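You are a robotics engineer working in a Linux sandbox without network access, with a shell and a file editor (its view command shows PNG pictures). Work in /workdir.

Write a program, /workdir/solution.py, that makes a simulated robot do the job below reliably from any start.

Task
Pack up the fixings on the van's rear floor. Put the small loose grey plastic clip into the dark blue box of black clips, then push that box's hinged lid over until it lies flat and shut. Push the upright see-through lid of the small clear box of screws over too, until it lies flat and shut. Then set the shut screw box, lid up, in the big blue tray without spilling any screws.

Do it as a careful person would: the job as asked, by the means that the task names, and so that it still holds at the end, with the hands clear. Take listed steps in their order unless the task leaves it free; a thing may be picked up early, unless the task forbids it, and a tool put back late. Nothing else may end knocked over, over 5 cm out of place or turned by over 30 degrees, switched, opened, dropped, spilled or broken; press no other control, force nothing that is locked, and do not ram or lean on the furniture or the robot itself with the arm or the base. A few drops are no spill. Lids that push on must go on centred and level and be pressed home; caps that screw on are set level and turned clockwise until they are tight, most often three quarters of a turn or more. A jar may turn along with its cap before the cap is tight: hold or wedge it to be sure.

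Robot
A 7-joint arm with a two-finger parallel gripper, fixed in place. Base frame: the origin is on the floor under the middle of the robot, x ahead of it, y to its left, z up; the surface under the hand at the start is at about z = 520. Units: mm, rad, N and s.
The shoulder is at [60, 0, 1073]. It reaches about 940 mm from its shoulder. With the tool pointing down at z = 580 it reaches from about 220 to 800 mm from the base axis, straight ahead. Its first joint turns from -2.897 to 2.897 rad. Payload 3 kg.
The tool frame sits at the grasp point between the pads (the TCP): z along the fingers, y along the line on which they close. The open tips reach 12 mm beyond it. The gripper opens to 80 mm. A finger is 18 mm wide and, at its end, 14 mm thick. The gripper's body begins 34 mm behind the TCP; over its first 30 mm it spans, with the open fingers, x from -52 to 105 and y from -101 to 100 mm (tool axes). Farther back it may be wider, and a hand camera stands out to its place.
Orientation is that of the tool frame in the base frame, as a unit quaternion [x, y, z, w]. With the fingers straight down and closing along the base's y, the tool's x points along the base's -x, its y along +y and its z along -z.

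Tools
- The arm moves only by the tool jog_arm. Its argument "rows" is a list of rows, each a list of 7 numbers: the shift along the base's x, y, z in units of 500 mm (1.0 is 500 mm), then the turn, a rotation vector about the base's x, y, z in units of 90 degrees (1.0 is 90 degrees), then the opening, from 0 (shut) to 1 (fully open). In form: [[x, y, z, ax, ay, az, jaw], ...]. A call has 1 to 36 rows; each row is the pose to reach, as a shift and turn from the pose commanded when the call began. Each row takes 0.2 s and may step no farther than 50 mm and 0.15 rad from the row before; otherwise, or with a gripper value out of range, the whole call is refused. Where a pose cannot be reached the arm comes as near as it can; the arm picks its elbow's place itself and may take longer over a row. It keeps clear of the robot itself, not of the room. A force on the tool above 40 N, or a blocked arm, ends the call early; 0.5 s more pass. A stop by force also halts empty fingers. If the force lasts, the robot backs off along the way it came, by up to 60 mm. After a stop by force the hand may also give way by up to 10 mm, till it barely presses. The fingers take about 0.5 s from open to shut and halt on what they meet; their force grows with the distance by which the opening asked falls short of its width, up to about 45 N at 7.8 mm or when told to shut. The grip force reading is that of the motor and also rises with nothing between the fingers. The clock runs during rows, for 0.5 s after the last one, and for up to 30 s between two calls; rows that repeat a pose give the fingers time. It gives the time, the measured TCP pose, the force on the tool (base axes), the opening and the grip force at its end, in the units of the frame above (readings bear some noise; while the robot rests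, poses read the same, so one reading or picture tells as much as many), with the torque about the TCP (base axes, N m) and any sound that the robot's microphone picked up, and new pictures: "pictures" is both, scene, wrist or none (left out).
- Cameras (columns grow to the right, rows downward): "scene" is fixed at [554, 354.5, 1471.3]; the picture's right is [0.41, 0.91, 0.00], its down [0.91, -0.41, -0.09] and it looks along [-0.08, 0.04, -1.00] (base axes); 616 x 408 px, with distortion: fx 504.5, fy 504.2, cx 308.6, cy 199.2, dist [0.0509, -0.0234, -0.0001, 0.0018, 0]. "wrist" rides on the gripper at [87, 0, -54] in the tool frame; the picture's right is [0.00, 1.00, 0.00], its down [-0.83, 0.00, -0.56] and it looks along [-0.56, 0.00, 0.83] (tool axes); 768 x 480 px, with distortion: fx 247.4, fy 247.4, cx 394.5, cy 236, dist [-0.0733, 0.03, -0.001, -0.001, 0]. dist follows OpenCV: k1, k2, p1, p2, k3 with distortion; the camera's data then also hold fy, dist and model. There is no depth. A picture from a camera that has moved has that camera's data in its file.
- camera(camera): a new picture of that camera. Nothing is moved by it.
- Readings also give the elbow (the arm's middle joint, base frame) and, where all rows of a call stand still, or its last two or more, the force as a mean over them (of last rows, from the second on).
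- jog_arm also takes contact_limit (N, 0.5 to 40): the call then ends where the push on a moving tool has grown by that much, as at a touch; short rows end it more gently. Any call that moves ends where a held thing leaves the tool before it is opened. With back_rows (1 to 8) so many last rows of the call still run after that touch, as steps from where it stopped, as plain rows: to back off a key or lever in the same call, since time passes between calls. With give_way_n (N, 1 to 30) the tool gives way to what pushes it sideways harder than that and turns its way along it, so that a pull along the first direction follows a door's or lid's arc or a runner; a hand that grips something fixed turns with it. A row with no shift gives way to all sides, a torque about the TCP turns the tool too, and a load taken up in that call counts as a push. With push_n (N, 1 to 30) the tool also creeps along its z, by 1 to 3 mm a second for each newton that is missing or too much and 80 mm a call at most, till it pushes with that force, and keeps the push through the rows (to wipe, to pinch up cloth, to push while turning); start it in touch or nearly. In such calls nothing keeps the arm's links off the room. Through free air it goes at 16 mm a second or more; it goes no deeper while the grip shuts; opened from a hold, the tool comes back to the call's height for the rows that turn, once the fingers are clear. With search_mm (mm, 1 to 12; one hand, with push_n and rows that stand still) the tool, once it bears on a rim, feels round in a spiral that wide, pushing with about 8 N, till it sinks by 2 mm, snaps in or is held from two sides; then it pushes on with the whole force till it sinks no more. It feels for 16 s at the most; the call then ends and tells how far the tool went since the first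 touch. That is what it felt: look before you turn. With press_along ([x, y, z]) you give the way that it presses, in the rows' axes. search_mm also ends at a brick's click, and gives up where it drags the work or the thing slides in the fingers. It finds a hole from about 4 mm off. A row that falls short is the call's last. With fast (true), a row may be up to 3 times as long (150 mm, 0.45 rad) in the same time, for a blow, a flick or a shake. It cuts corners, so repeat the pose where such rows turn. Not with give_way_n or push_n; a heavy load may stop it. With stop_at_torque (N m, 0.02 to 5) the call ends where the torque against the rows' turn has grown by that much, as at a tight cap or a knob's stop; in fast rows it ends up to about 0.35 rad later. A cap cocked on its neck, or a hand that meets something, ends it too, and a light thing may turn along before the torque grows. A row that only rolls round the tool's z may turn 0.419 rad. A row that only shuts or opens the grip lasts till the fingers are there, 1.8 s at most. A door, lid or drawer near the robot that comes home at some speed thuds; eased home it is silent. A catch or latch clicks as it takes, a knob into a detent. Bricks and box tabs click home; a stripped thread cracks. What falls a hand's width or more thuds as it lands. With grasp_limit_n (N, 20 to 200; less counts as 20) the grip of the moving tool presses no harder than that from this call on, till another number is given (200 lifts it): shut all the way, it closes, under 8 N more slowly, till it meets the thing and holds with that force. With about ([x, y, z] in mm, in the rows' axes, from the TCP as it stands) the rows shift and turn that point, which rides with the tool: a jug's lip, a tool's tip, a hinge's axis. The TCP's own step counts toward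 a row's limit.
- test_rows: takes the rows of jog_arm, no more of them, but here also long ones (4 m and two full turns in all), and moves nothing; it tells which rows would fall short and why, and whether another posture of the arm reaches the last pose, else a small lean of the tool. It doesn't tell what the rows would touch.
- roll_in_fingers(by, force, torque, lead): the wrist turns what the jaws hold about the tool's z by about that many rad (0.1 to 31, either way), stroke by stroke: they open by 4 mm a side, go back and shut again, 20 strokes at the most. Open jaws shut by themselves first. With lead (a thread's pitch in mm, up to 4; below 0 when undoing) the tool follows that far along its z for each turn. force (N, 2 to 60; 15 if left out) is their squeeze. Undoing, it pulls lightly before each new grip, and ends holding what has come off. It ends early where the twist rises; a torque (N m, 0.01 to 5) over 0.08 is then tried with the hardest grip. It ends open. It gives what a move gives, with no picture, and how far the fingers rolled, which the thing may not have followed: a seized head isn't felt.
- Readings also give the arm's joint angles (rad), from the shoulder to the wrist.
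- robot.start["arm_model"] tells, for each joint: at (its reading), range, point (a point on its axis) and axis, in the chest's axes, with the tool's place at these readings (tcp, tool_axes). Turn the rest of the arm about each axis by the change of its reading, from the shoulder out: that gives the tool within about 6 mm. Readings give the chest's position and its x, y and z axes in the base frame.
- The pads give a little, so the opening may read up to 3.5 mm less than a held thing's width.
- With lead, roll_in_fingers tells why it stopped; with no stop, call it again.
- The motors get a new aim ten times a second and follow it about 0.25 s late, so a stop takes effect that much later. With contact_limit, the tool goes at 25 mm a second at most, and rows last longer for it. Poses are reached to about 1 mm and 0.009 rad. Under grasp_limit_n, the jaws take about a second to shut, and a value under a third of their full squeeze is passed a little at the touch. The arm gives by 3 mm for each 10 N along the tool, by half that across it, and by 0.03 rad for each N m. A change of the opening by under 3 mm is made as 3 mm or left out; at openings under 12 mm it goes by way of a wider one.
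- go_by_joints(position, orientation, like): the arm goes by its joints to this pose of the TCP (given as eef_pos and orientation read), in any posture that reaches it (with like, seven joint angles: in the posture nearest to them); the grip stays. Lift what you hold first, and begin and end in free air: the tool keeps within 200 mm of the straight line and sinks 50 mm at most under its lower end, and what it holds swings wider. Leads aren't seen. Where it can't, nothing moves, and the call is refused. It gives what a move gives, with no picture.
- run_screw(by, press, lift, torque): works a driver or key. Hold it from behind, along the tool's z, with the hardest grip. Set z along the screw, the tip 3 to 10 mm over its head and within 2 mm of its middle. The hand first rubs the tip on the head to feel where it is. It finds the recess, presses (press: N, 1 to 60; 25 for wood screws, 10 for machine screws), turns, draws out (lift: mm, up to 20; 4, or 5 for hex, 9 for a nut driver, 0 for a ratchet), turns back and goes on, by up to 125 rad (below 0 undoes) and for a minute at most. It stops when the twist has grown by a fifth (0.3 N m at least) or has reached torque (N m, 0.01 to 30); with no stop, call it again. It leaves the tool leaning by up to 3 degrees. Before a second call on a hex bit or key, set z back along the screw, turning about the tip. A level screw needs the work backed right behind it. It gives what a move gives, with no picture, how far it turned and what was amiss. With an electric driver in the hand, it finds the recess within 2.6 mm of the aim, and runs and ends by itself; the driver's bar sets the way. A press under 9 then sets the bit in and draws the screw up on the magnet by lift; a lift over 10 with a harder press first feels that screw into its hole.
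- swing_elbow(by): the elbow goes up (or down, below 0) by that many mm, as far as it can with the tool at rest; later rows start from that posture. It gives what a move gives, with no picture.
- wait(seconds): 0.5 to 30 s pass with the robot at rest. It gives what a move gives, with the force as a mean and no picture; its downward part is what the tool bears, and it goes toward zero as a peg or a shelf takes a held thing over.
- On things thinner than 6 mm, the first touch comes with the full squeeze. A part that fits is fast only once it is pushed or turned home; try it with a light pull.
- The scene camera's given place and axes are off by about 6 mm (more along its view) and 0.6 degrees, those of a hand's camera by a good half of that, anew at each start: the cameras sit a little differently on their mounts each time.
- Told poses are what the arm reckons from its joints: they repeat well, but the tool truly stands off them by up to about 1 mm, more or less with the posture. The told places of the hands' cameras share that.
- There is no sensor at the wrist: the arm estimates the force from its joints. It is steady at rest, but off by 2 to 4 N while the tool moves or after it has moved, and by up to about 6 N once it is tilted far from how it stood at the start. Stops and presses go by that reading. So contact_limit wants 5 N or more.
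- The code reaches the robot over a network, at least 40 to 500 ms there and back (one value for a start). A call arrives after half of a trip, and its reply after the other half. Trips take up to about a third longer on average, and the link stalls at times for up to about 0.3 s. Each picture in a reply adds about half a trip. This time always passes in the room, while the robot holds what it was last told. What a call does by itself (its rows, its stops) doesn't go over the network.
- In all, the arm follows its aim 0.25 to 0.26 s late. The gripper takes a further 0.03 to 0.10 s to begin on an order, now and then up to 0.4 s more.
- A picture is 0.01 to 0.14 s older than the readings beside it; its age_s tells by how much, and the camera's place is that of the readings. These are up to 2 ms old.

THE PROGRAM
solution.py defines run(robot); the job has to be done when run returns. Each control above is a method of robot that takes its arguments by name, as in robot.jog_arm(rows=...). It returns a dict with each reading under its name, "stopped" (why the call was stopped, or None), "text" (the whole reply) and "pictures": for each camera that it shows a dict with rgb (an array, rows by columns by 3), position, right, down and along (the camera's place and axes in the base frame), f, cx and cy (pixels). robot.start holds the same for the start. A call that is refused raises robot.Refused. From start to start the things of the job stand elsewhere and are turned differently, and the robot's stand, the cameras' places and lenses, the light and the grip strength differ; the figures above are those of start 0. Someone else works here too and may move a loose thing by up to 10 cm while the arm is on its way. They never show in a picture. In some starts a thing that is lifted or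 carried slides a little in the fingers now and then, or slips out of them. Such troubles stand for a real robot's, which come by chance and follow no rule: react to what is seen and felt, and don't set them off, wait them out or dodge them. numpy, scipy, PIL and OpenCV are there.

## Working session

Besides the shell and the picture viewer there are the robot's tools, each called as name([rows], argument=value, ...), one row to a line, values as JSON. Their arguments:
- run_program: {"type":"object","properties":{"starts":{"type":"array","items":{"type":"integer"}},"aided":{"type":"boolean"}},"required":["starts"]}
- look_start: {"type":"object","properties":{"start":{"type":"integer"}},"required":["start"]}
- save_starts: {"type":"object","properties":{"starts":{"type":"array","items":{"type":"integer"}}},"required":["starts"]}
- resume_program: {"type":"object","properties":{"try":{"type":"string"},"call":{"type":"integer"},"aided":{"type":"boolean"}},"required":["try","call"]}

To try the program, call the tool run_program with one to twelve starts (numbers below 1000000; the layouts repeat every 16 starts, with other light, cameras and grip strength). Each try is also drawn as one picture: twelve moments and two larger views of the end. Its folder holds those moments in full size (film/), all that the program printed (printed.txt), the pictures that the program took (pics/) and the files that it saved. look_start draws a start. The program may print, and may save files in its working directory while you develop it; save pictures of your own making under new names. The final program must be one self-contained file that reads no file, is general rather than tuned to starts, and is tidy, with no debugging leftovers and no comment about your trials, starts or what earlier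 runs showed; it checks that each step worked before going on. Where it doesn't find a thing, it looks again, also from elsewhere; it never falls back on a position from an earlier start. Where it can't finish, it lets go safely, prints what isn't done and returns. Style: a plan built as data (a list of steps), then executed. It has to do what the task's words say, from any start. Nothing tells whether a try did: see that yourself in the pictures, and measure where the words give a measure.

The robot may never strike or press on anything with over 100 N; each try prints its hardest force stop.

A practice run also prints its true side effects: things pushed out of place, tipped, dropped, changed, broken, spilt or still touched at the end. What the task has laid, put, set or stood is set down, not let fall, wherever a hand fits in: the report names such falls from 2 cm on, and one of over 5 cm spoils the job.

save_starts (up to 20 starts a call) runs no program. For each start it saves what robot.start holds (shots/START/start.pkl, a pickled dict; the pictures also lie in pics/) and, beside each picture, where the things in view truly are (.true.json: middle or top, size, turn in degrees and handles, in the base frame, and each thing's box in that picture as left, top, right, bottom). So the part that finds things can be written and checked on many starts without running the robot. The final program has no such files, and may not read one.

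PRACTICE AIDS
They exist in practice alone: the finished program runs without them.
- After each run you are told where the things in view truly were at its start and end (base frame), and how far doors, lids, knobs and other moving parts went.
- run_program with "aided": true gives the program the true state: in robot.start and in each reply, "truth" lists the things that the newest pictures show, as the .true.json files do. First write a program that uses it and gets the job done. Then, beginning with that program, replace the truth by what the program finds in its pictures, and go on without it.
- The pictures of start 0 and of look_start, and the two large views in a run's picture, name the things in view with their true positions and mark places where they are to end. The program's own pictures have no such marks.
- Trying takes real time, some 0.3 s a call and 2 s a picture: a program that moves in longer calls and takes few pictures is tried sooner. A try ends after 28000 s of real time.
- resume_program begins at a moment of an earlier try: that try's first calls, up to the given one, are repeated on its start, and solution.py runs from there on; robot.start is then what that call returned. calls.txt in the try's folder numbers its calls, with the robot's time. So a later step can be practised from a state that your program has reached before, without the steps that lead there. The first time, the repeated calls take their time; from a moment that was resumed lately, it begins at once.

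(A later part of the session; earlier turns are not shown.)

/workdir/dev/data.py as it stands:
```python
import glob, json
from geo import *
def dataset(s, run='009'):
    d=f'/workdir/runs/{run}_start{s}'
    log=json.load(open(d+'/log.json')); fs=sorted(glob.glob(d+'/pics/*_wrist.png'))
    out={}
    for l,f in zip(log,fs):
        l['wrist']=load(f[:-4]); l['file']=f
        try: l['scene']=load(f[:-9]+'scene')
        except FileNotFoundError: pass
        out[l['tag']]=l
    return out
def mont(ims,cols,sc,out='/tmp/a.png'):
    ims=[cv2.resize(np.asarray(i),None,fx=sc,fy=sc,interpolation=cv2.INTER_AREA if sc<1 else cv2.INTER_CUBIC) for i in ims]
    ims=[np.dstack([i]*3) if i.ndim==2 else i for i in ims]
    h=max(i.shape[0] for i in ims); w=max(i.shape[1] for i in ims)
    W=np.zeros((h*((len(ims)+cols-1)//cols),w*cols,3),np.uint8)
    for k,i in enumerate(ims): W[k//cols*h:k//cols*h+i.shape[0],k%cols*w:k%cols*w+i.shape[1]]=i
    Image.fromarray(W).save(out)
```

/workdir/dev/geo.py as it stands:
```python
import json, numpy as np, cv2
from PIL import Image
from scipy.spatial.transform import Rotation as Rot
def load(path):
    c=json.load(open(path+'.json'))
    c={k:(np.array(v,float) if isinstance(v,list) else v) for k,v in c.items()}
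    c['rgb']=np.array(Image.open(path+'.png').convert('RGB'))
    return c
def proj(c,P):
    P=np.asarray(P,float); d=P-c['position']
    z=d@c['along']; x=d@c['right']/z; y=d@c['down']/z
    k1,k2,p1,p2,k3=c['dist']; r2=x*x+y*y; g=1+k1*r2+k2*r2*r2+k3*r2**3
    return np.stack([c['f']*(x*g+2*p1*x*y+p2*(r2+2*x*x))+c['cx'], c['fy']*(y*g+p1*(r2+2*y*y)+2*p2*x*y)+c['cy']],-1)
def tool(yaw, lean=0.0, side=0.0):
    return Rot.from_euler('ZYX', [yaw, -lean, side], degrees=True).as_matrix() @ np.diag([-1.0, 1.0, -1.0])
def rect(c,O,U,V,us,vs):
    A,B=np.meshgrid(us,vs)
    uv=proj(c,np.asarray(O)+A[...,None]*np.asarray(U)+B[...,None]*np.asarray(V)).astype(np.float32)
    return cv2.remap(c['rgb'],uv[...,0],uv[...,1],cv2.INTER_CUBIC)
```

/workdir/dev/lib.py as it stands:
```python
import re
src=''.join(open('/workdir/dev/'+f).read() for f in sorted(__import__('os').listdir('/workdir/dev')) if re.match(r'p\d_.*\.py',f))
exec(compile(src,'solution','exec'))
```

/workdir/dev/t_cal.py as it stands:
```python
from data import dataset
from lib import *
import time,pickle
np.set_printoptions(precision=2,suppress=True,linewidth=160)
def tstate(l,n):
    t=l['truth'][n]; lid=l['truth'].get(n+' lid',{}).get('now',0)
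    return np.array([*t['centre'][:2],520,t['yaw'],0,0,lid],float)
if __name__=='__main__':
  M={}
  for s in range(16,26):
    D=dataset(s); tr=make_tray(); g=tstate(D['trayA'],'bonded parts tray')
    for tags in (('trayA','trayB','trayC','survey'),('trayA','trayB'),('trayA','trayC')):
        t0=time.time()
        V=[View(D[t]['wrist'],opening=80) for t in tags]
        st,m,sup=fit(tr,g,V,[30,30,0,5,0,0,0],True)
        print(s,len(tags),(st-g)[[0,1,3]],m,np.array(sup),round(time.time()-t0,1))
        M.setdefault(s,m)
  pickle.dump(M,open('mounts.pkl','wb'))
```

View /tmp/a.png

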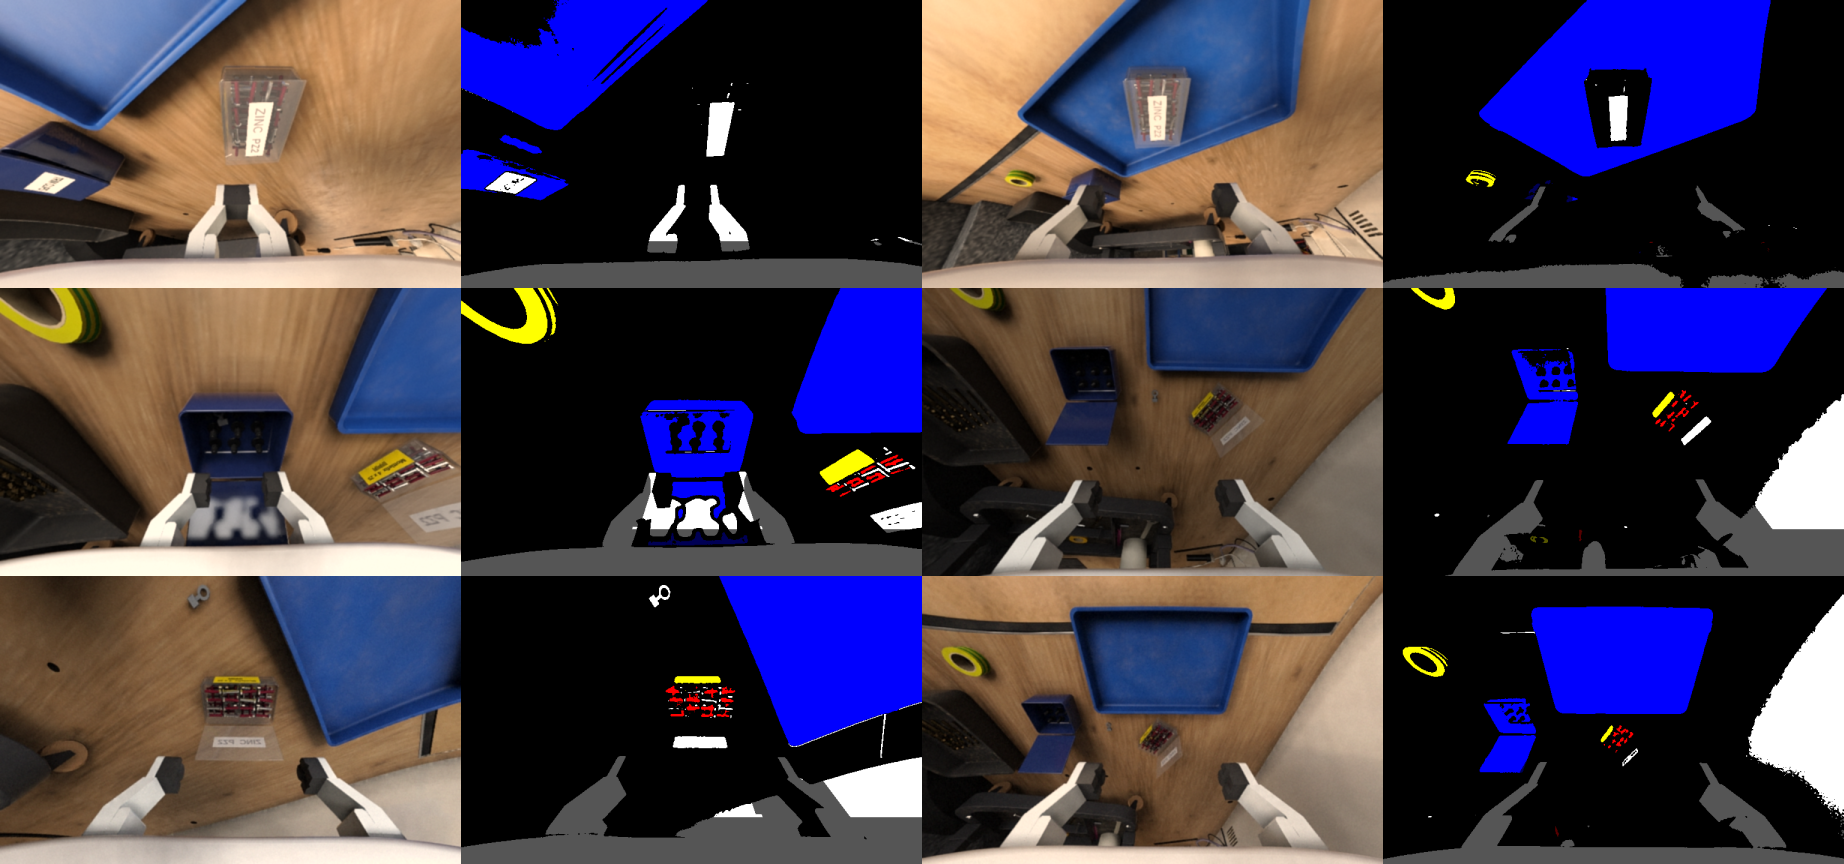

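```bash
cd /workdir/dev; cat > p0_head.py <<'E'
"""Pack up the fixings on the van's floor.

The things are found by fitting their known shapes to pictures of the wrist camera. Each
move near them is chosen among many candidates by the arm's reach and the hand's clearance.
Units are mm, degrees and N, in the base frame unless said otherwise.
"""
import copy
import heapq
from collections import namedtuple
from itertools import product

import cv2
import numpy as np
from scipy.ndimage import map_coordinates
from scipy.optimize import least_squares
from scipy.spatial.transform import Rotation

FLOOR = 520.0
UP = np.array([0.0, 0.0, 1.0])


class Setback(Exception):
    """A step did not go as planned."""


def heading(yaw):
    """The level unit vector that points this way."""
    return np.array([np.cos(np.radians(yaw)), np.sin(np.radians(yaw)), 0.0])


def bearing(way):
    return np.degrees(np.arctan2(way[1], way[0]))


def wrap(angle):
    return (angle + 180.0) % 360.0 - 180.0


def turned(yaw, lean=(0.0, 0.0)):
    """The turn by yaw about the vertical, followed by a swing of 'down' toward lean."""
    angle = np.radians(np.hypot(*lean))
    x, y = np.array([lean[1], -lean[0]]) / max(np.hypot(*lean), 1e-9)
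    cross = np.array([[0, 0, y], [0, 0, -x], [-y, x, 0]])
    swing = np.eye(3) + np.sin(angle) * cross + (1 - np.cos(angle)) * cross @ cross
    c, s = np.cos(np.radians(yaw)), np.sin(np.radians(yaw))
    return swing @ [[c, -s, 0], [s, c, 0], [0, 0, 1]]


def yaw_and_lean(axes):
    """The inverse of turned."""
    down = -axes[:, 2]
    size = np.hypot(*down[:2])
    lean = down[:2] / max(size, 1e-9) * np.degrees(np.arctan2(size, -down[2]))
    return bearing(turned(0, lean).T @ axes[:, 0]), lean


def corners(xs, ys, zs):
    return np.array(list(product(xs, ys, zs)), float)


def rounded(length, width, radius, z):
    """Points round a level rectangle with rounded corners."""
    return np.array([heading(a) * radius + [sx * (length / 2 - radius), sy * (width / 2 - radius), z]
                     for sx, sy, first in ((1, 1, 0), (-1, 1, 90), (-1, -1, 180), (1, -1, 270))
                     for a in range(first, first + 91, 30)])


E
cat > p1_things.py <<'E'
# ---------------------------------------------------------------- the things

# A convex piece with a visible outline. A label shows only to the sides named in faces.
Part = namedtuple('Part', 'points colour on_lid faces', defaults=(False, ()))
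# A block that the hand must keep off.
Solid = namedtuple('Solid', 'centre axes half')
YAW, LID = 3, 6


class Thing:
    """A thing of known shape. A box's own x runs along its hinge, its y toward the hinge.

    state: x, y, z of the middle of its foot, yaw, lean (2) and the lid's angle.
    """

    def __init__(self, name, size, parts=(), hinge=None, lid_length=0.0, lid_angles=(0,)):
        self.name, self.size, self.parts = name, np.array(size, float), parts
        self.hinge, self.lid_length, self.lid_angles = hinge, lid_length, lid_angles
        self.state = None

    def frame(self, on_lid=False, state=None):
        """Axes and origin of the body, or of the lid, which lies along -y from its hinge."""
        state = self.state if state is None else state
        axes, origin = turned(state[YAW], state[4:6]), state[:3]
        if not on_lid:
            return axes, origin
        c, s = np.cos(np.radians(state[LID])), np.sin(np.radians(state[LID]))
        return axes @ [[1, 0, 0], [0, c, s], [0, -s, c]], origin + axes @ self.hinge

    def to_base(self, points, on_lid=False, state=None):
        axes, origin = self.frame(on_lid, state)
        return np.asarray(points, float) @ axes.T + origin

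    def holds(self, points, margin=0.0):
        """Whether all the points lie over the thing's foot, margin within its edge."""
        axes, origin = self.frame()
        return bool((np.abs((points - origin) @ axes[:, :2]) < self.size[:2] / 2 - margin).all())

    def body(self):
        return Solid(self.to_base(UP * self.size[2] / 2), self.frame()[0], self.size / 2)

    def lid(self):
        return Solid(self.to_base([0, -self.lid_length / 2, 0.7], on_lid=True), self.frame(on_lid=True)[0],
                     np.array([self.size[0] / 2, self.lid_length / 2, 1.5]))

    def walls(self, thickness):
        x, y, z = self.size / 2
        t = thickness / 2
        blocks = [((s * (x - t), 0, z), (t, y, z)) for s in (-1, 1)]
        blocks += [((0, s * (y - t), z), (x, t, z)) for s in (-1, 1)]
        return [Solid(self.to_base(centre), self.frame()[0], np.array(half)) for centre, half in blocks]

    def moved_from(self, state):
        """How far the body's corners stand from where they would in that state."""
        points = corners(*(np.outer(self.size, (-0.5, 0.5))))
        return np.linalg.norm(self.to_base(points) - self.to_base(points, state=state), axis=1).max()


def solid_corners(solid):
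    return corners(*np.outer(solid.half, (-1, 1))) @ solid.axes.T + solid.centre


def distance(points, solids):
    """The least distance from the points to the solids; below zero inside one."""
    least = np.inf
    for solid in solids:
        out = np.abs((points - solid.centre) @ solid.axes) - solid.half
        least = min(least, (np.linalg.norm(np.maximum(out, 0), axis=1) + np.minimum(out.max(axis=1), 0)).min())
    return least


def make_tray():
    shell = np.vstack([rounded(306, 206, 12, 30), rounded(306, 206, 12, 28), rounded(298, 198, 10, 0.5)])
    return Thing('tray', (306, 206, 30), [Part(shell, 'blue')])


def make_clip_box():
    shell = np.vstack([rounded(99.5, 91, 7, 45.5), rounded(98, 87, 7, 1)])
    lid = corners((-49.5, 49.5), (-94.7, 0), (0, 1.5))
    return Thing('clip box', (100, 91, 46), [Part(shell, 'blue'), Part(lid, 'blue', on_lid=True)],
                 hinge=np.array([0, 45.7, 47.2]), lid_length=94.5, lid_angles=(110, 75, 40, 0))


def make_screw_box():
    front_label = Part(corners((-27.2, 35), (-33.5,), (4, 28.5)), 'yellow', faces=[(0, -1, 0)])
    lid_label = Part(corners((-35, 35), (-45, -24.8), (1.5,)), 'white', on_lid=True, faces=[UP, -UP])
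    return Thing('screw box', (104, 66, 30), [front_label, lid_label],
                 hinge=np.array([0, 34.3, 31.0]), lid_length=68.0, lid_angles=(135, 90, 45, 0))


def make_clip():
    """Its own x runs from its ring to its block."""
    return Thing('clip', (26, 14, 6))


def clip_covers(x, y):
    ring = np.abs(np.hypot(x + 6, y) - 5.2) < 1.8
    neck = (np.abs(x - 3) < 3) & (np.abs(y) < 2)
    block = (np.abs(x - 9) < 4) & (np.abs(y) < 6)
    return ring | neck | block


E
cat > p2_vision.py <<'E'
# ---------------------------------------------------------------- pictures

WOOD = np.array([1.36, 1.0, 0.66])


def square(size):
    return np.ones((size, size), np.uint8)


class View:
    """A picture with its camera. mount: shift and turn by which the camera sits off its told place."""

    def __init__(self, picture, mount=np.zeros(6), opening=None):
        self.camera = picture
        self.set_mount(mount)
        self.rgb = cv2.GaussianBlur(picture['rgb'].astype(np.float32), (0, 0), 0.7)
        self.usable = np.ones(self.rgb.shape[:2], bool)
        if opening is not None:
            self.hide_hand(opening)
        self.light = self.balance_on_wood()
        r, g, b = np.moveaxis(self.rgb, 2, 0)
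        self.warmth = (r - b) / (r + b + 6)
        self.contrast = {'blue': b - r, 'yellow': g - b, 'white': self.rgb.min(axis=2)}
        self.masks = {'blue': (self.warmth < -0.15) & (b > 1.2 * g),
                      'yellow': (g - b > 0.45 * (g + b)) & (g > 0.68 * r) & (r > 0.9 * g) & (g > 0.5 * self.light),
                      'white': (np.abs(self.warmth - 0.04) < 0.13) & (b > min(1.1 * self.light, 170))}

    def set_mount(self, mount):
        told = np.column_stack([self.camera['right'], self.camera['down'], self.camera['along']])
        self.mount = mount
        self.axes = told @ Rotation.from_rotvec(mount[3:], degrees=True).as_matrix()
        self.place = self.camera['position'] + told @ mount[:3]

    def hide_hand(self, opening):
        hand = np.zeros(self.usable.shape, np.uint8)
        for low, high in finger_blocks(opening):
            pixels = self.pixels((corners(*zip(low, high)) - CAMERA_PLACE) @ CAMERA_AXES)
            cv2.fillConvexPoly(hand, cv2.convexHull(pixels.astype(np.int32)), 1)
        hand[int(0.86 * len(hand)):] = 1
        self.usable = cv2.dilate(hand, square(21)) == 0

    def balance_on_wood(self):
        """Take the colour cast out of the picture; returns how bright the wooden floor is."""
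        r, g, b = np.moveaxis(self.rgb, 2, 0)
        wood = self.usable & (r > 1.35 * b) & (r < 3.2 * b) & (g > 1.15 * b) & (r > 1.12 * g) & (g > 40)
        if wood.mean() < 0.03:
            return float(np.percentile(g, 70))
        light = float(np.median(g[wood]))
        gain = WOOD / np.median(self.rgb[wood] / g[wood, None], axis=0)
        self.rgb *= np.clip(gain, 0.85, 1.18).astype(np.float32)
        return light

    def without(self, solids):
        """This view, with the places where the solids show counted as unseen."""
        view = copy.copy(self)
        view.usable = self.usable & ~self.silhouette([solid_corners(solid) for solid in solids], grow=3)
        return view

    def local(self, points):
        return (points - self.place) @ self.axes

    def pixels(self, local):
        camera = self.camera
        x, y = np.moveaxis(np.clip(local[..., :2] / np.maximum(local[..., 2:], 1.0), -2.5, 2.5), -1, 0)
        k1, k2, p1, p2, k3 = camera.get('dist', np.zeros(5))
        r2 = x * x + y * y
        bulge = 1 + r2 * (k1 + r2 * (k2 + r2 * k3))
        u = x * bulge + 2 * p1 * x * y + p2 * (r2 + 2 * x * x)
        v = y * bulge + 2 * p2 * x * y + p1 * (r2 + 2 * y * y)
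        pixels = np.stack([camera['f'] * u + camera['cx'], camera.get('fy', camera['f']) * v + camera['cy']], -1)
        return np.where((local[..., 2:] > 1.0) & (r2[..., None] < 4.5), pixels, -1000.0)

    def project(self, points):
        return self.pixels(self.local(points))

    def cast(self, pixel, z):
        """Where the ray through this pixel meets the level z."""
        camera = self.camera
        lens = np.array([[camera['f'], 0, camera['cx']], [0, camera.get('fy', camera['f']), camera['cy']], [0, 0, 1]])
        flat = cv2.undistortPoints(np.array([[pixel]], float), lens, np.asarray(camera.get('dist', np.zeros(5)), float))
        ray = self.axes @ [*flat[0, 0], 1.0]
        return self.place + ray * (z - self.place[2]) / min(ray[2], -0.05)

    def sample(self, image, pixels):
        return map_coordinates(image.astype(np.float32, copy=False), [pixels[..., 1], pixels[..., 0]], order=1)

    def from_above(self, images, centre, radius):
        """The images as seen on a level square of 1 mm cells round centre, and the cells' points."""
        steps = np.arange(-radius, radius + 1.0)
        grid = np.dstack([*np.meshgrid(steps, steps), np.zeros((len(steps),) * 2)]) + centre
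        pixels = self.project(grid).astype(np.float32)
        return [cv2.remap(image.astype(np.float32), pixels, None, cv2.INTER_LINEAR) for image in images], grid

    def hull(self, points):
        """The indices of the points that lie on their outline in this view, in order."""
        local = self.local(points)
        flat = local[:, :2] / np.maximum(local[:, 2:], 1.0)
        return cv2.convexHull(flat.astype(np.float32), returnPoints=False)[:, 0]

    def silhouette(self, bodies, grow=0):
        mask = np.zeros(self.usable.shape, np.uint8)
        for points in bodies:
            ring = self.local(points[self.hull(points)])
            rim = np.linspace(ring, np.roll(ring, -1, 0), 4, endpoint=False, axis=1).reshape(-1, 3)
            rim[:, 2] = np.maximum(rim[:, 2], np.linalg.norm(rim[:, :2], axis=1) / 2.1 + 1.1)
            cv2.fillPoly(mask, [np.round(self.pixels(rim) * 8).astype(np.int32)], 1, shift=3)
        return (cv2.dilate(mask, square(2 * grow + 1)) if grow else mask) > 0

    def faces(self, thing, part, state):
        """Whether the camera is on a side from which the part shows."""
        axes, origin = thing.frame(part.on_lid, state)
        sight = (self.place - origin) @ axes - part.points.mean(axis=0)
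        return not part.faces or max(np.dot(part.faces, sight)) > 0.15 * np.linalg.norm(sight)

    def patches(self, colour):
        """The larger patches of that colour, each as a mask with its holes filled."""
        mask = (self.masks[colour] & self.usable).astype(np.uint8)
        mask = cv2.morphologyEx(cv2.morphologyEx(mask, cv2.MORPH_OPEN, square(2)), cv2.MORPH_CLOSE, square(7))
        outlines = cv2.findContours(mask, cv2.RETR_EXTERNAL, cv2.CHAIN_APPROX_SIMPLE)[0]
        return [cv2.fillPoly(np.zeros_like(mask), [outline], 1) > 0
                for outline in sorted(outlines, key=cv2.contourArea)[::-1][:8] if cv2.contourArea(outline) > 40]


def middle_of(mask):
    moments = cv2.moments(mask.view(np.uint8), binaryImage=True)
    return np.array([moments['m10'], moments['m01']]) / max(moments['m00'], 1)


Marks = namedtuple('Marks', 'view part points pixels normals tried')
Fit = namedtuple('Fit', 'state mount fitting tried')


def outline_marks(view, thing, state, part, search):
    """Where the picture shows the part's outline, within search pixels of where it is expected."""
    placed = thing.to_base(part.points, part.on_lid, state)
    if view.local(placed)[:, 2].min() < 5 or not view.faces(thing, part, state):
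        return None
    ring = part.points[view.hull(placed)]
    points, ahead = [], []
    for a, b in zip(ring, np.roll(ring, -1, 0)):
        length = np.linalg.norm(b - a)
        along = np.arange(2.5, length - 2.4, 4.0)[:, None]
        points.append(a + (b - a) * along / length)
        ahead.append(a + (b - a) * (along + 0.5) / length)
    points, ahead = np.vstack(points), np.vstack(ahead)
    pixels = view.project(thing.to_base(points, part.on_lid, state))
    way = view.project(thing.to_base(ahead, part.on_lid, state)) - pixels
    normals = way[:, ::-1] * [1, -1] / np.maximum(np.linalg.norm(way, axis=1, keepdims=True), 1e-9)

    alike = [thing.to_base(other.points, other.on_lid, state)
             for other in thing.parts if other is not part and other.colour == part.colour]
    offsets = np.arange(-search - 2, search + 2.1, 0.5)
    lines = pixels[:, None] + normals[:, None] * offsets[:, None]
    shown = view.sample(view.usable, lines).min(axis=1) > 0.99
    shown &= view.sample(view.silhouette(alike), pixels + 2 * normals) < 0.01
    if shown.sum() < 6:
        return None
    points, pixels, normals, lines = points[shown], pixels[shown], normals[shown], lines[shown]

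    profile = view.sample(view.contrast[part.colour], lines)
    drop = sum(profile[:, 4 - k:-4 - k] - profile[:, 4 + k:len(offsets) - 4 + k] for k in (1, 2, 3)) / 3
    rows, best = np.arange(len(drop)), np.clip(drop.argmax(axis=1), 1, drop.shape[1] - 2)
    before, peak, after = (drop[rows, best + k] for k in (-1, 0, 1))
    shift = offsets[best + 4] + 0.25 * (before - after) / np.minimum(before - 2 * peak + after, -1e-6)
    found = (peak >= np.maximum(before, after)) & (peak > max(7.0, 0.2 * np.percentile(peak, 80)))
    if part.colour == 'blue':
        warmth = view.sample(view.warmth, lines)
        found &= (warmth[rows, best] < 0.1) & (warmth[rows, best + 8] > warmth[rows, best] + 0.1)
    return Marks(view, part, points[found], (pixels + normals * shift[:, None])[found], normals[found], len(rows))


def fit(thing, guess, views, spread, fit_mount=False):
    """Fit the thing's outlines to the views; spread says how far each number of the guess may be off."""
    spread = np.r_[spread, np.array([4, 4, 4, 0.5, 0.5, 0.5]) * fit_mount]
    prior = np.r_[guess, views[0].mount]
    free = spread > 0

    def unpack(scaled):
        values = prior.copy()
        values[free] += scaled * spread[free]
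        for view in views if fit_mount else ():
            view.set_mount(values[7:])
        return values[:7], values[7:]

    def misfit(scaled):
        state = unpack(scaled)[0]
        return np.concatenate([((marks.view.project(thing.to_base(marks.points, marks.part.on_lid, state))
                                 - marks.pixels) * marks.normals).sum(axis=1) for marks in found])

    scaled = np.zeros(free.sum())
    for search in (16, 10, 6, 3, 3):
        state = unpack(scaled)[0]
        found = [outline_marks(view, thing, state, part, search) for view in views for part in thing.parts]
        found = [marks for marks in found if marks]
        if not found:
            return Fit(*unpack(scaled), 0, 0)
        scaled = least_squares(lambda s: np.r_[misfit(s), 0.7 * s], scaled,
                               loss='cauchy', f_scale=search / 4, max_nfev=12).x
    fitting = (np.abs(misfit(scaled)) < 1.5).sum()
    return Fit(*unpack(scaled), fitting, sum(marks.tried for marks in found))


def guesses(thing, view, yaws, lid_angles, z=FLOOR):
    """The states in which the thing covers the view's patches of its colours best, best first."""
    colours = sorted({part.colour for part in thing.parts})

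    def shape(state, colour):
        bodies = [thing.to_base(part.points, part.on_lid, state)
                  for part in thing.parts if part.colour == colour and view.faces(thing, part, state)]
        return view.silhouette(bodies) & view.usable

    def laid_on(pixel, colour, yaw, lid):
        state = np.array([0, 0, z, yaw, 0, 0, lid], float)
        middle = np.mean([thing.to_base(part.points.mean(axis=0), part.on_lid, state)
                          for part in thing.parts if part.colour == colour], axis=0)
        target = view.cast(pixel, middle[2])
        state[:2] = (target - middle)[:2]
        covered = shape(state, colour)
        if covered.any():
            state[:2] += (target - view.cast(middle_of(covered), middle[2]))[:2]
        return state

    scored = []
    for colour in colours:
        for patch in view.patches(colour):
            pixel, area = middle_of(patch), np.count_nonzero(patch)
            spot = view.cast(pixel, z + thing.size[2])
            expected = np.prod(thing.size[:2]) * (view.camera['f'] / view.local(spot)[2]) ** 2
            if np.hypot(*spot[:2]) > 1000 or not 0.02 * expected < area < 4 * expected:
                continue
            for yaw, lid in product(yaws, lid_angles):
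                state = laid_on(pixel, colour, yaw, lid)
                covered = shape(state, colour)
                score = np.count_nonzero(covered & patch) / np.count_nonzero(covered | patch)
                if score > 0.35:
                    others = [(shape(state, other), view.masks[other]) for other in colours if other != colour]
                    score += sum(np.count_nonzero(a & b) / (np.count_nonzero(a) + 10) for a, b in others)
                    scored.append((score, state))
    return [state for _, state in sorted(scored, key=lambda item: -item[0])]


def find_clip(view, centre, radius):
    """The place and yaw round centre at which the view looks most like the clip, and how much (0 to 1)."""
    (warmth, green, seen), grid = view.from_above([view.warmth, view.rgb[..., 1], view.usable], centre, radius + 20)
    seen = (seen > 0.99).astype(np.float32)
    around = cv2.blur(green * seen, (41, 41)) / np.maximum(cv2.blur(seen, (41, 41)), 1e-3)
    grey = np.clip((0.25 - np.abs(warmth - 0.02)) / 0.13, 0, 1) * np.clip((green / (around + 1) - 0.35) / 0.2, 0, 1)
    x, y = np.meshgrid(np.arange(-19.0, 20), np.arange(-19.0, 20))
    near = np.linalg.norm(grid - centre, axis=2) <= radius

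    def mean_over(shape, least):
        weights = (shape / shape.sum()).astype(np.float32)
        share = cv2.filter2D(seen, -1, weights)
        return np.where(share > least, cv2.filter2D(grey * seen, -1, weights) / np.maximum(share, least), np.nan)

    def match(yaw):
        c, s, _ = heading(yaw)
        inside = clip_covers(c * x + s * y, c * y - s * x)
        away = cv2.distanceTransform((~inside).astype(np.uint8), cv2.DIST_L2, 5)
        score = np.nan_to_num(mean_over(inside, 0.75) - mean_over((away > 1.5) & (away < 5.5), 0.4)) * near
        best = np.unravel_index(score.argmax(), score.shape)
        return score[best], yaw, grid[best]

    rough = max((match(yaw) for yaw in range(0, 360, 15)), key=lambda found: found[0])[1]
    score, yaw, place = max((match(rough + change) for change in range(-9, 10, 3)), key=lambda found: found[0])
    return place, yaw, score


E
cat > p3_hand.py <<'E'
CAMERA_PLACE = np.array([87.0, 0.0, -54.0])
CAMERA_AXES = np.array([[0, -0.826, -0.563], [1, 0, 0], [0, -0.563, 0.826]])
TIP=12.3
def finger_blocks(opening):
    blocks = [((-9.5, 0, -12), (9.5, 14, TIP)), ((-10.5, 5, -34), (10.5, 26, -12))]
    return [((low + np.array([0, opening / 2, 0])) * [1, side, 1], (high + np.array([0, opening / 2, 0])) * [1, side, 1])
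            for low, high in blocks for side in (-1, 1)]
E
cat > t_find.py <<'E'
from data import dataset,mont
from lib import *
from t_cal import tstate
import sys,pickle,time
np.set_printoptions(precision=1,suppress=True,linewidth=200)
M=pickle.load(open('mounts.pkl','rb'))
for s in range(16,26):
    D=dataset(s); tr,cb,sb=make_tray(),make_clip_box(),make_screw_box()
    l=D['start']; tr.state=tstate(l,'bonded parts tray'); t0=time.time()
    G=guesses(tr,View(l['scene']),range(0,180,10),(0,)); out=[f'tray {(G[0]-tr.state)[[0,1,3]]}']
    for t in ('trayA','trayB'):
        v=View(D[t]['wrist'],opening=80); G=guesses(tr,v,range(0,180,10),(0,)); out.append(f'{(G[0]-tr.state)[[0,1,3]]}')
    print(s,*out,round(time.time()-t0,1))
    for n,th in (('clip box',cb),('screw box',sb)):
      out=[]; t0=time.time()
      for t in ('trayA','trayC','survey','clipA'):
        v=View(D[t]['wrist'],M[s],80); g=th.state=tstate(D[t],n)
        v=v.without([tr.body()] if th is cb else [cb.body(),cb.lid()])
        G=guesses(th,v,range(0,360,15),th.lid_angles)
        if not G: out.append('none'); continue
        F=[fit(th,x,[v],[20,20,0,15,0,0,25]) for x in G[:4]]; f=max(F,key=lambda f:2*f.fitting-f.tried); d=f.state-g; d[3]=wrap(d[3])
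        out.append(f'{d[[0,1,3,6]]}{f.fitting}/{f.tried}')
      print('  ',n[:2],*out,round(time.time()-t0,1))
    out=[];t0=time.time()
    for t in ('trayA','survey','cbox','sbox','clipA','clipB','clipC','end'):
        v=View(D[t]['wrist'],M[s],80).without(tr.walls(12)+[cb.body(),cb.lid(),sb.body(),sb.lid()]); c=D[t]['truth']['curtain clip']
        p,y,sc=find_clip(v,np.array([*c['centre'][:2],523.]),200); out.append(f"{(p-c['centre'])[:2]}{wrap(y-c['yaw']-90):.0f}:{sc:.2f}")
    print('   clip',*out,round(time.time()-t0,1))
E
python t_find.py
```

```text
16 tray [ -5.6   5.3 185. ] [  8.3   0.4 185. ] [  8.1   0.7 185. ] 0.2
   cl [ 1.6  0.1  0.4 -0.6]107/130 none [ 1.6  0.   0.3 -0. ]126/147 [ 1.7  0.1  0.1 -0.1]109/145 1.2
   sc [ 1.3  0.6 -0.3  1. ]81/82 [ 1.4  1.   0.2 -0.1]82/82 [1.7 0.8 0.1 0.3]82/82 [1.8 0.7 0.2 0.1]82/82 1.7
   clip [2. 0.]-3:0.81 [2. 0.]0:0.90 [2. 0.]3:0.92 [2. 1.]-3:0.97 [2. 0.]0:0.98 [2. 0.]-3:0.98 [2. 0.]-3:0.97 [2. 0.]0:0.92 11.5
17 tray [  5.6  12.2 180. ] [  2.9   2.2 180. ] [  8.  -10.4 180. ] 0.2
   cl [ 2.7  0.   0.6 -1. ]106/131 none [ 2.3 -0.6  0.4  0.2]125/147 [ 2.4 -0.5  0.1 -0. ]118/148 1.2
   sc [ 1.   0.4 -0.3  0.9]80/82 [ 1.7  0.8  0.2 -0.1]82/82 [ 2.1 -0.3  0.3  0.4]82/82 [ 1.5 -0.2  0.2  0.2]82/82 1.6
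   clip [2. 0.]-6:0.78 [2. 0.]0:0.92 [2. 0.]6:0.89 [2. 0.]0:0.98 [2. 0.]0:0.96 [ 1. -1.]-6:0.97 [ 2. -1.]-2:0.94 [ 2. -1.]1:0.81 11.6
18 tray [ -2.   -6.9 175. ] [  4.3  -1.5 185. ] [ 12.9   2.2 185. ] 0.2
   cl [ 1.3  0.9  0.3 -0.2]108/131 none [0.9 0.3 0.3 0.5]125/147 [ 1.3  0.9 -0.   0.1]115/148 1.2
   sc [-0.4  0.  -0.3  1.3]81/82 [-0.1  0.4  0.2 -0.1]82/82 [0.1 0.3 0.2 0.4]82/82 [0.1 0.3 0.2 0.2]82/82 1.8
   clip [1. 0.]0:0.79 [1. 0.]0:0.93 [0. 0.]3:0.92 [1. 0.]-3:0.97 [0. 0.]0:0.96 [ 0. -1.]-3:0.97 [ 1. -1.]-6:0.97 [0. 0.]0:0.91 11.0
19 tray [  4.5   7.7 185. ] [  7.5   0.6 185. ] [  7.2  -0.6 185. ] 0.2
   cl [ 0.3 -0.8  0.2 -1.1]105/131 none [ 0.4 -1.1  0.2 -0.2]123/147 [ 0.9 -1.   0.1 -0.4]111/148 1.0
   sc [ 0.9 -1.1 -1.   1. ]82/82 [ 0.7 -0.6  0.  -0.4]82/82 [ 1.1 -0.7  0.   0.4]82/82 [ 1.3 -0.4  0.   0.2]82/82 1.5
   clip [ 1. -1.]-3:0.73 [ 1. -1.]0:0.89 [ 1. -1.]0:0.90 [ 1. -1.]-3:0.98 [ 1. -1.]0:0.96 [ 1. -1.]-3:0.96 [ 1. -2.]-6:0.98 [ 1. -1.]0:0.90 10.4
20 tray [-16.1  -5.1 185. ] [ -6.4   6.  175. ] [ 12.9  -3.  185. ] 0.2
   cl [ 0.2  0.7  0.1 -0.3]106/131 none [-0.1  0.3  0.2  0.5]123/147 [ 0.5  1.1  0.1 -0.1]114/149 1.1
   sc [-1.2 -0.3 -0.3  1. ]82/82 [-1.4  0.5  0.2 -0.2]82/82 [-0.6  0.3  0.2  0.4]82/82 [-0.7  0.5  0.2  0.1]82/82 1.7
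   clip [ 0. -1.]-6:0.78 [0. 0.]0:0.93 [0. 0.]3:0.93 [-1.  0.]-3:0.98 [0. 0.]0:0.96 [ 0. -1.]-3:0.97 [ 0. -1.]-3:0.98 [0. 0.]0:0.93 11.3
21 tray [ 10.2  11.1 185. ] [  4.3   3.9 185. ] [  6.9  -3.1 185. ] 0.2
   cl [ 0.1  0.1 -0.2 -0.2]106/130 none [-0.9 -0.2  0.1 -0.1]122/147 [-0.8 -0.1  0.1 -0.4]113/149 1.1
   sc [-0.1  0.3 -0.6  1.3]80/82 [-0.1  0.5  0.1  0. ]82/82 [-0.4  0.4  0.1  0.5]82/82 [-0.5  0.3  0.1  0.1]82/82 1.6
   clip [1. 0.]-6:0.74 [0. 0.]0:0.90 [ 0. -1.]3:0.90 [0. 0.]-3:0.98 [0. 0.]0:0.95 [0. 0.]-3:0.97 [-1. -1.]-6:0.96 [0. 0.]0:0.88 11.6
22 tray [  8.2   9.6 185. ] [  1.    7.7 175. ] [  6.2   1.  185. ] 0.2
   cl [-0.9  1.8  0.4 -0.6]105/131 none [-0.4  1.8  0.3 -0.2]124/147 [-0.5  1.7  0.2 -0.4]113/148 1.1
   sc [-0.8  0.8 -0.4  0.8]82/82 [-0.8  0.9  0.2 -0.5]82/82 [-0.4  1.2  0.2  0.1]82/82 [-0.3  0.8  0.1 -0.1]82/82 1.9
   clip [-1.  0.]-6:0.80 [-1.  1.]0:0.93 [-1.  1.]3:0.92 [-1.  1.]-3:0.98 [-1.  0.]0:0.95 [-1.  0.]-3:0.98 [-1.  0.]-3:0.98 [-1.  1.]0:0.92 11.7
23 tray [ -0.6  -4.7 185. ] [ -4.    5.9 175. ] [  9.7  -5.4 185. ] 0.2
   cl [-0.5 -0.4  0.7 -0.7]108/131 none [-0.7 -0.8  0.5  0.5]124/147 [ 0.1 -0.1  0.3  0.1]113/148 1.0
   sc [-2.  -0.9 -0.4  0.7]82/82 [-1.3 -0.1  0.3 -0.2]82/82 [-0.9 -0.3  0.3  0.2]82/82 [-0.6  0.   0.3  0. ]82/82 1.4
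   clip [ 0. -1.]-6:0.77 [ 0. -1.]0:0.91 [-1. -1.]3:0.92 [ 0. -1.]-3:0.97 [0. 0.]0:0.97 [ 0. -1.]-3:0.97 [0. 0.]-7:0.95 [-1.  0.]-1:0.82 10.9
24 tray [ -9.    3.5 175. ] [ -1.5  -0.4 175. ] [ 11.8   3.3 185. ] 0.2
   cl [-2.  -0.1  0.8 -1.6]114/142 none [-1.4 -0.6  0.3  0.1]119/147 [-0.4 -0.1  0.2 -0.4]112/148 1.2
   sc [-1.6 -1.5 -0.4  0.7]81/82 [-1.2 -0.5  0.2 -0.2]82/82 [-0.6 -1.   0.   0.1]82/82 [-0.2 -1.   0.   0.1]82/82 1.6
   clip [-1. -1.]-6:0.78 [-1. -1.]0:0.92 [-1. -1.]3:0.93 [0. 0.]-3:0.98 [0. 0.]0:0.95 [ 0. -1.]-3:0.98 [ 0. -1.]-6:0.96 [0. 0.]0:0.89 11.2
25 tray [ -8.6  -4.9 185. ] [  4.6  -0.1 185. ] [  8.7  -1.5 185. ] 0.2
   cl [-0.2 -0.7  0.4 -0.9]104/131 none [-0.2 -1.   0.3  0.1]123/147 [ 0.4 -0.4  0.1 -0.2]116/148 1.2
   sc [-0.2 -0.6 -0.4  1. ]81/82 [-0.1 -0.2  0.2 -0.3]82/82 [ 0.2 -0.1  0.2  0.4]82/82 [0.4 0.2 0.2 0.2]82/82 2.0
   clip [ 1. -1.]-6:0.80 [ 0. -1.]0:0.92 [ 0. -1.]3:0.90 [ 0. -1.]-3:0.98 [1. 0.]0:0.95 [ 0. -1.]-6:0.97 [ 1. -1.]-6:0.98 [ 0. -1.]0:0.94 11.4
```

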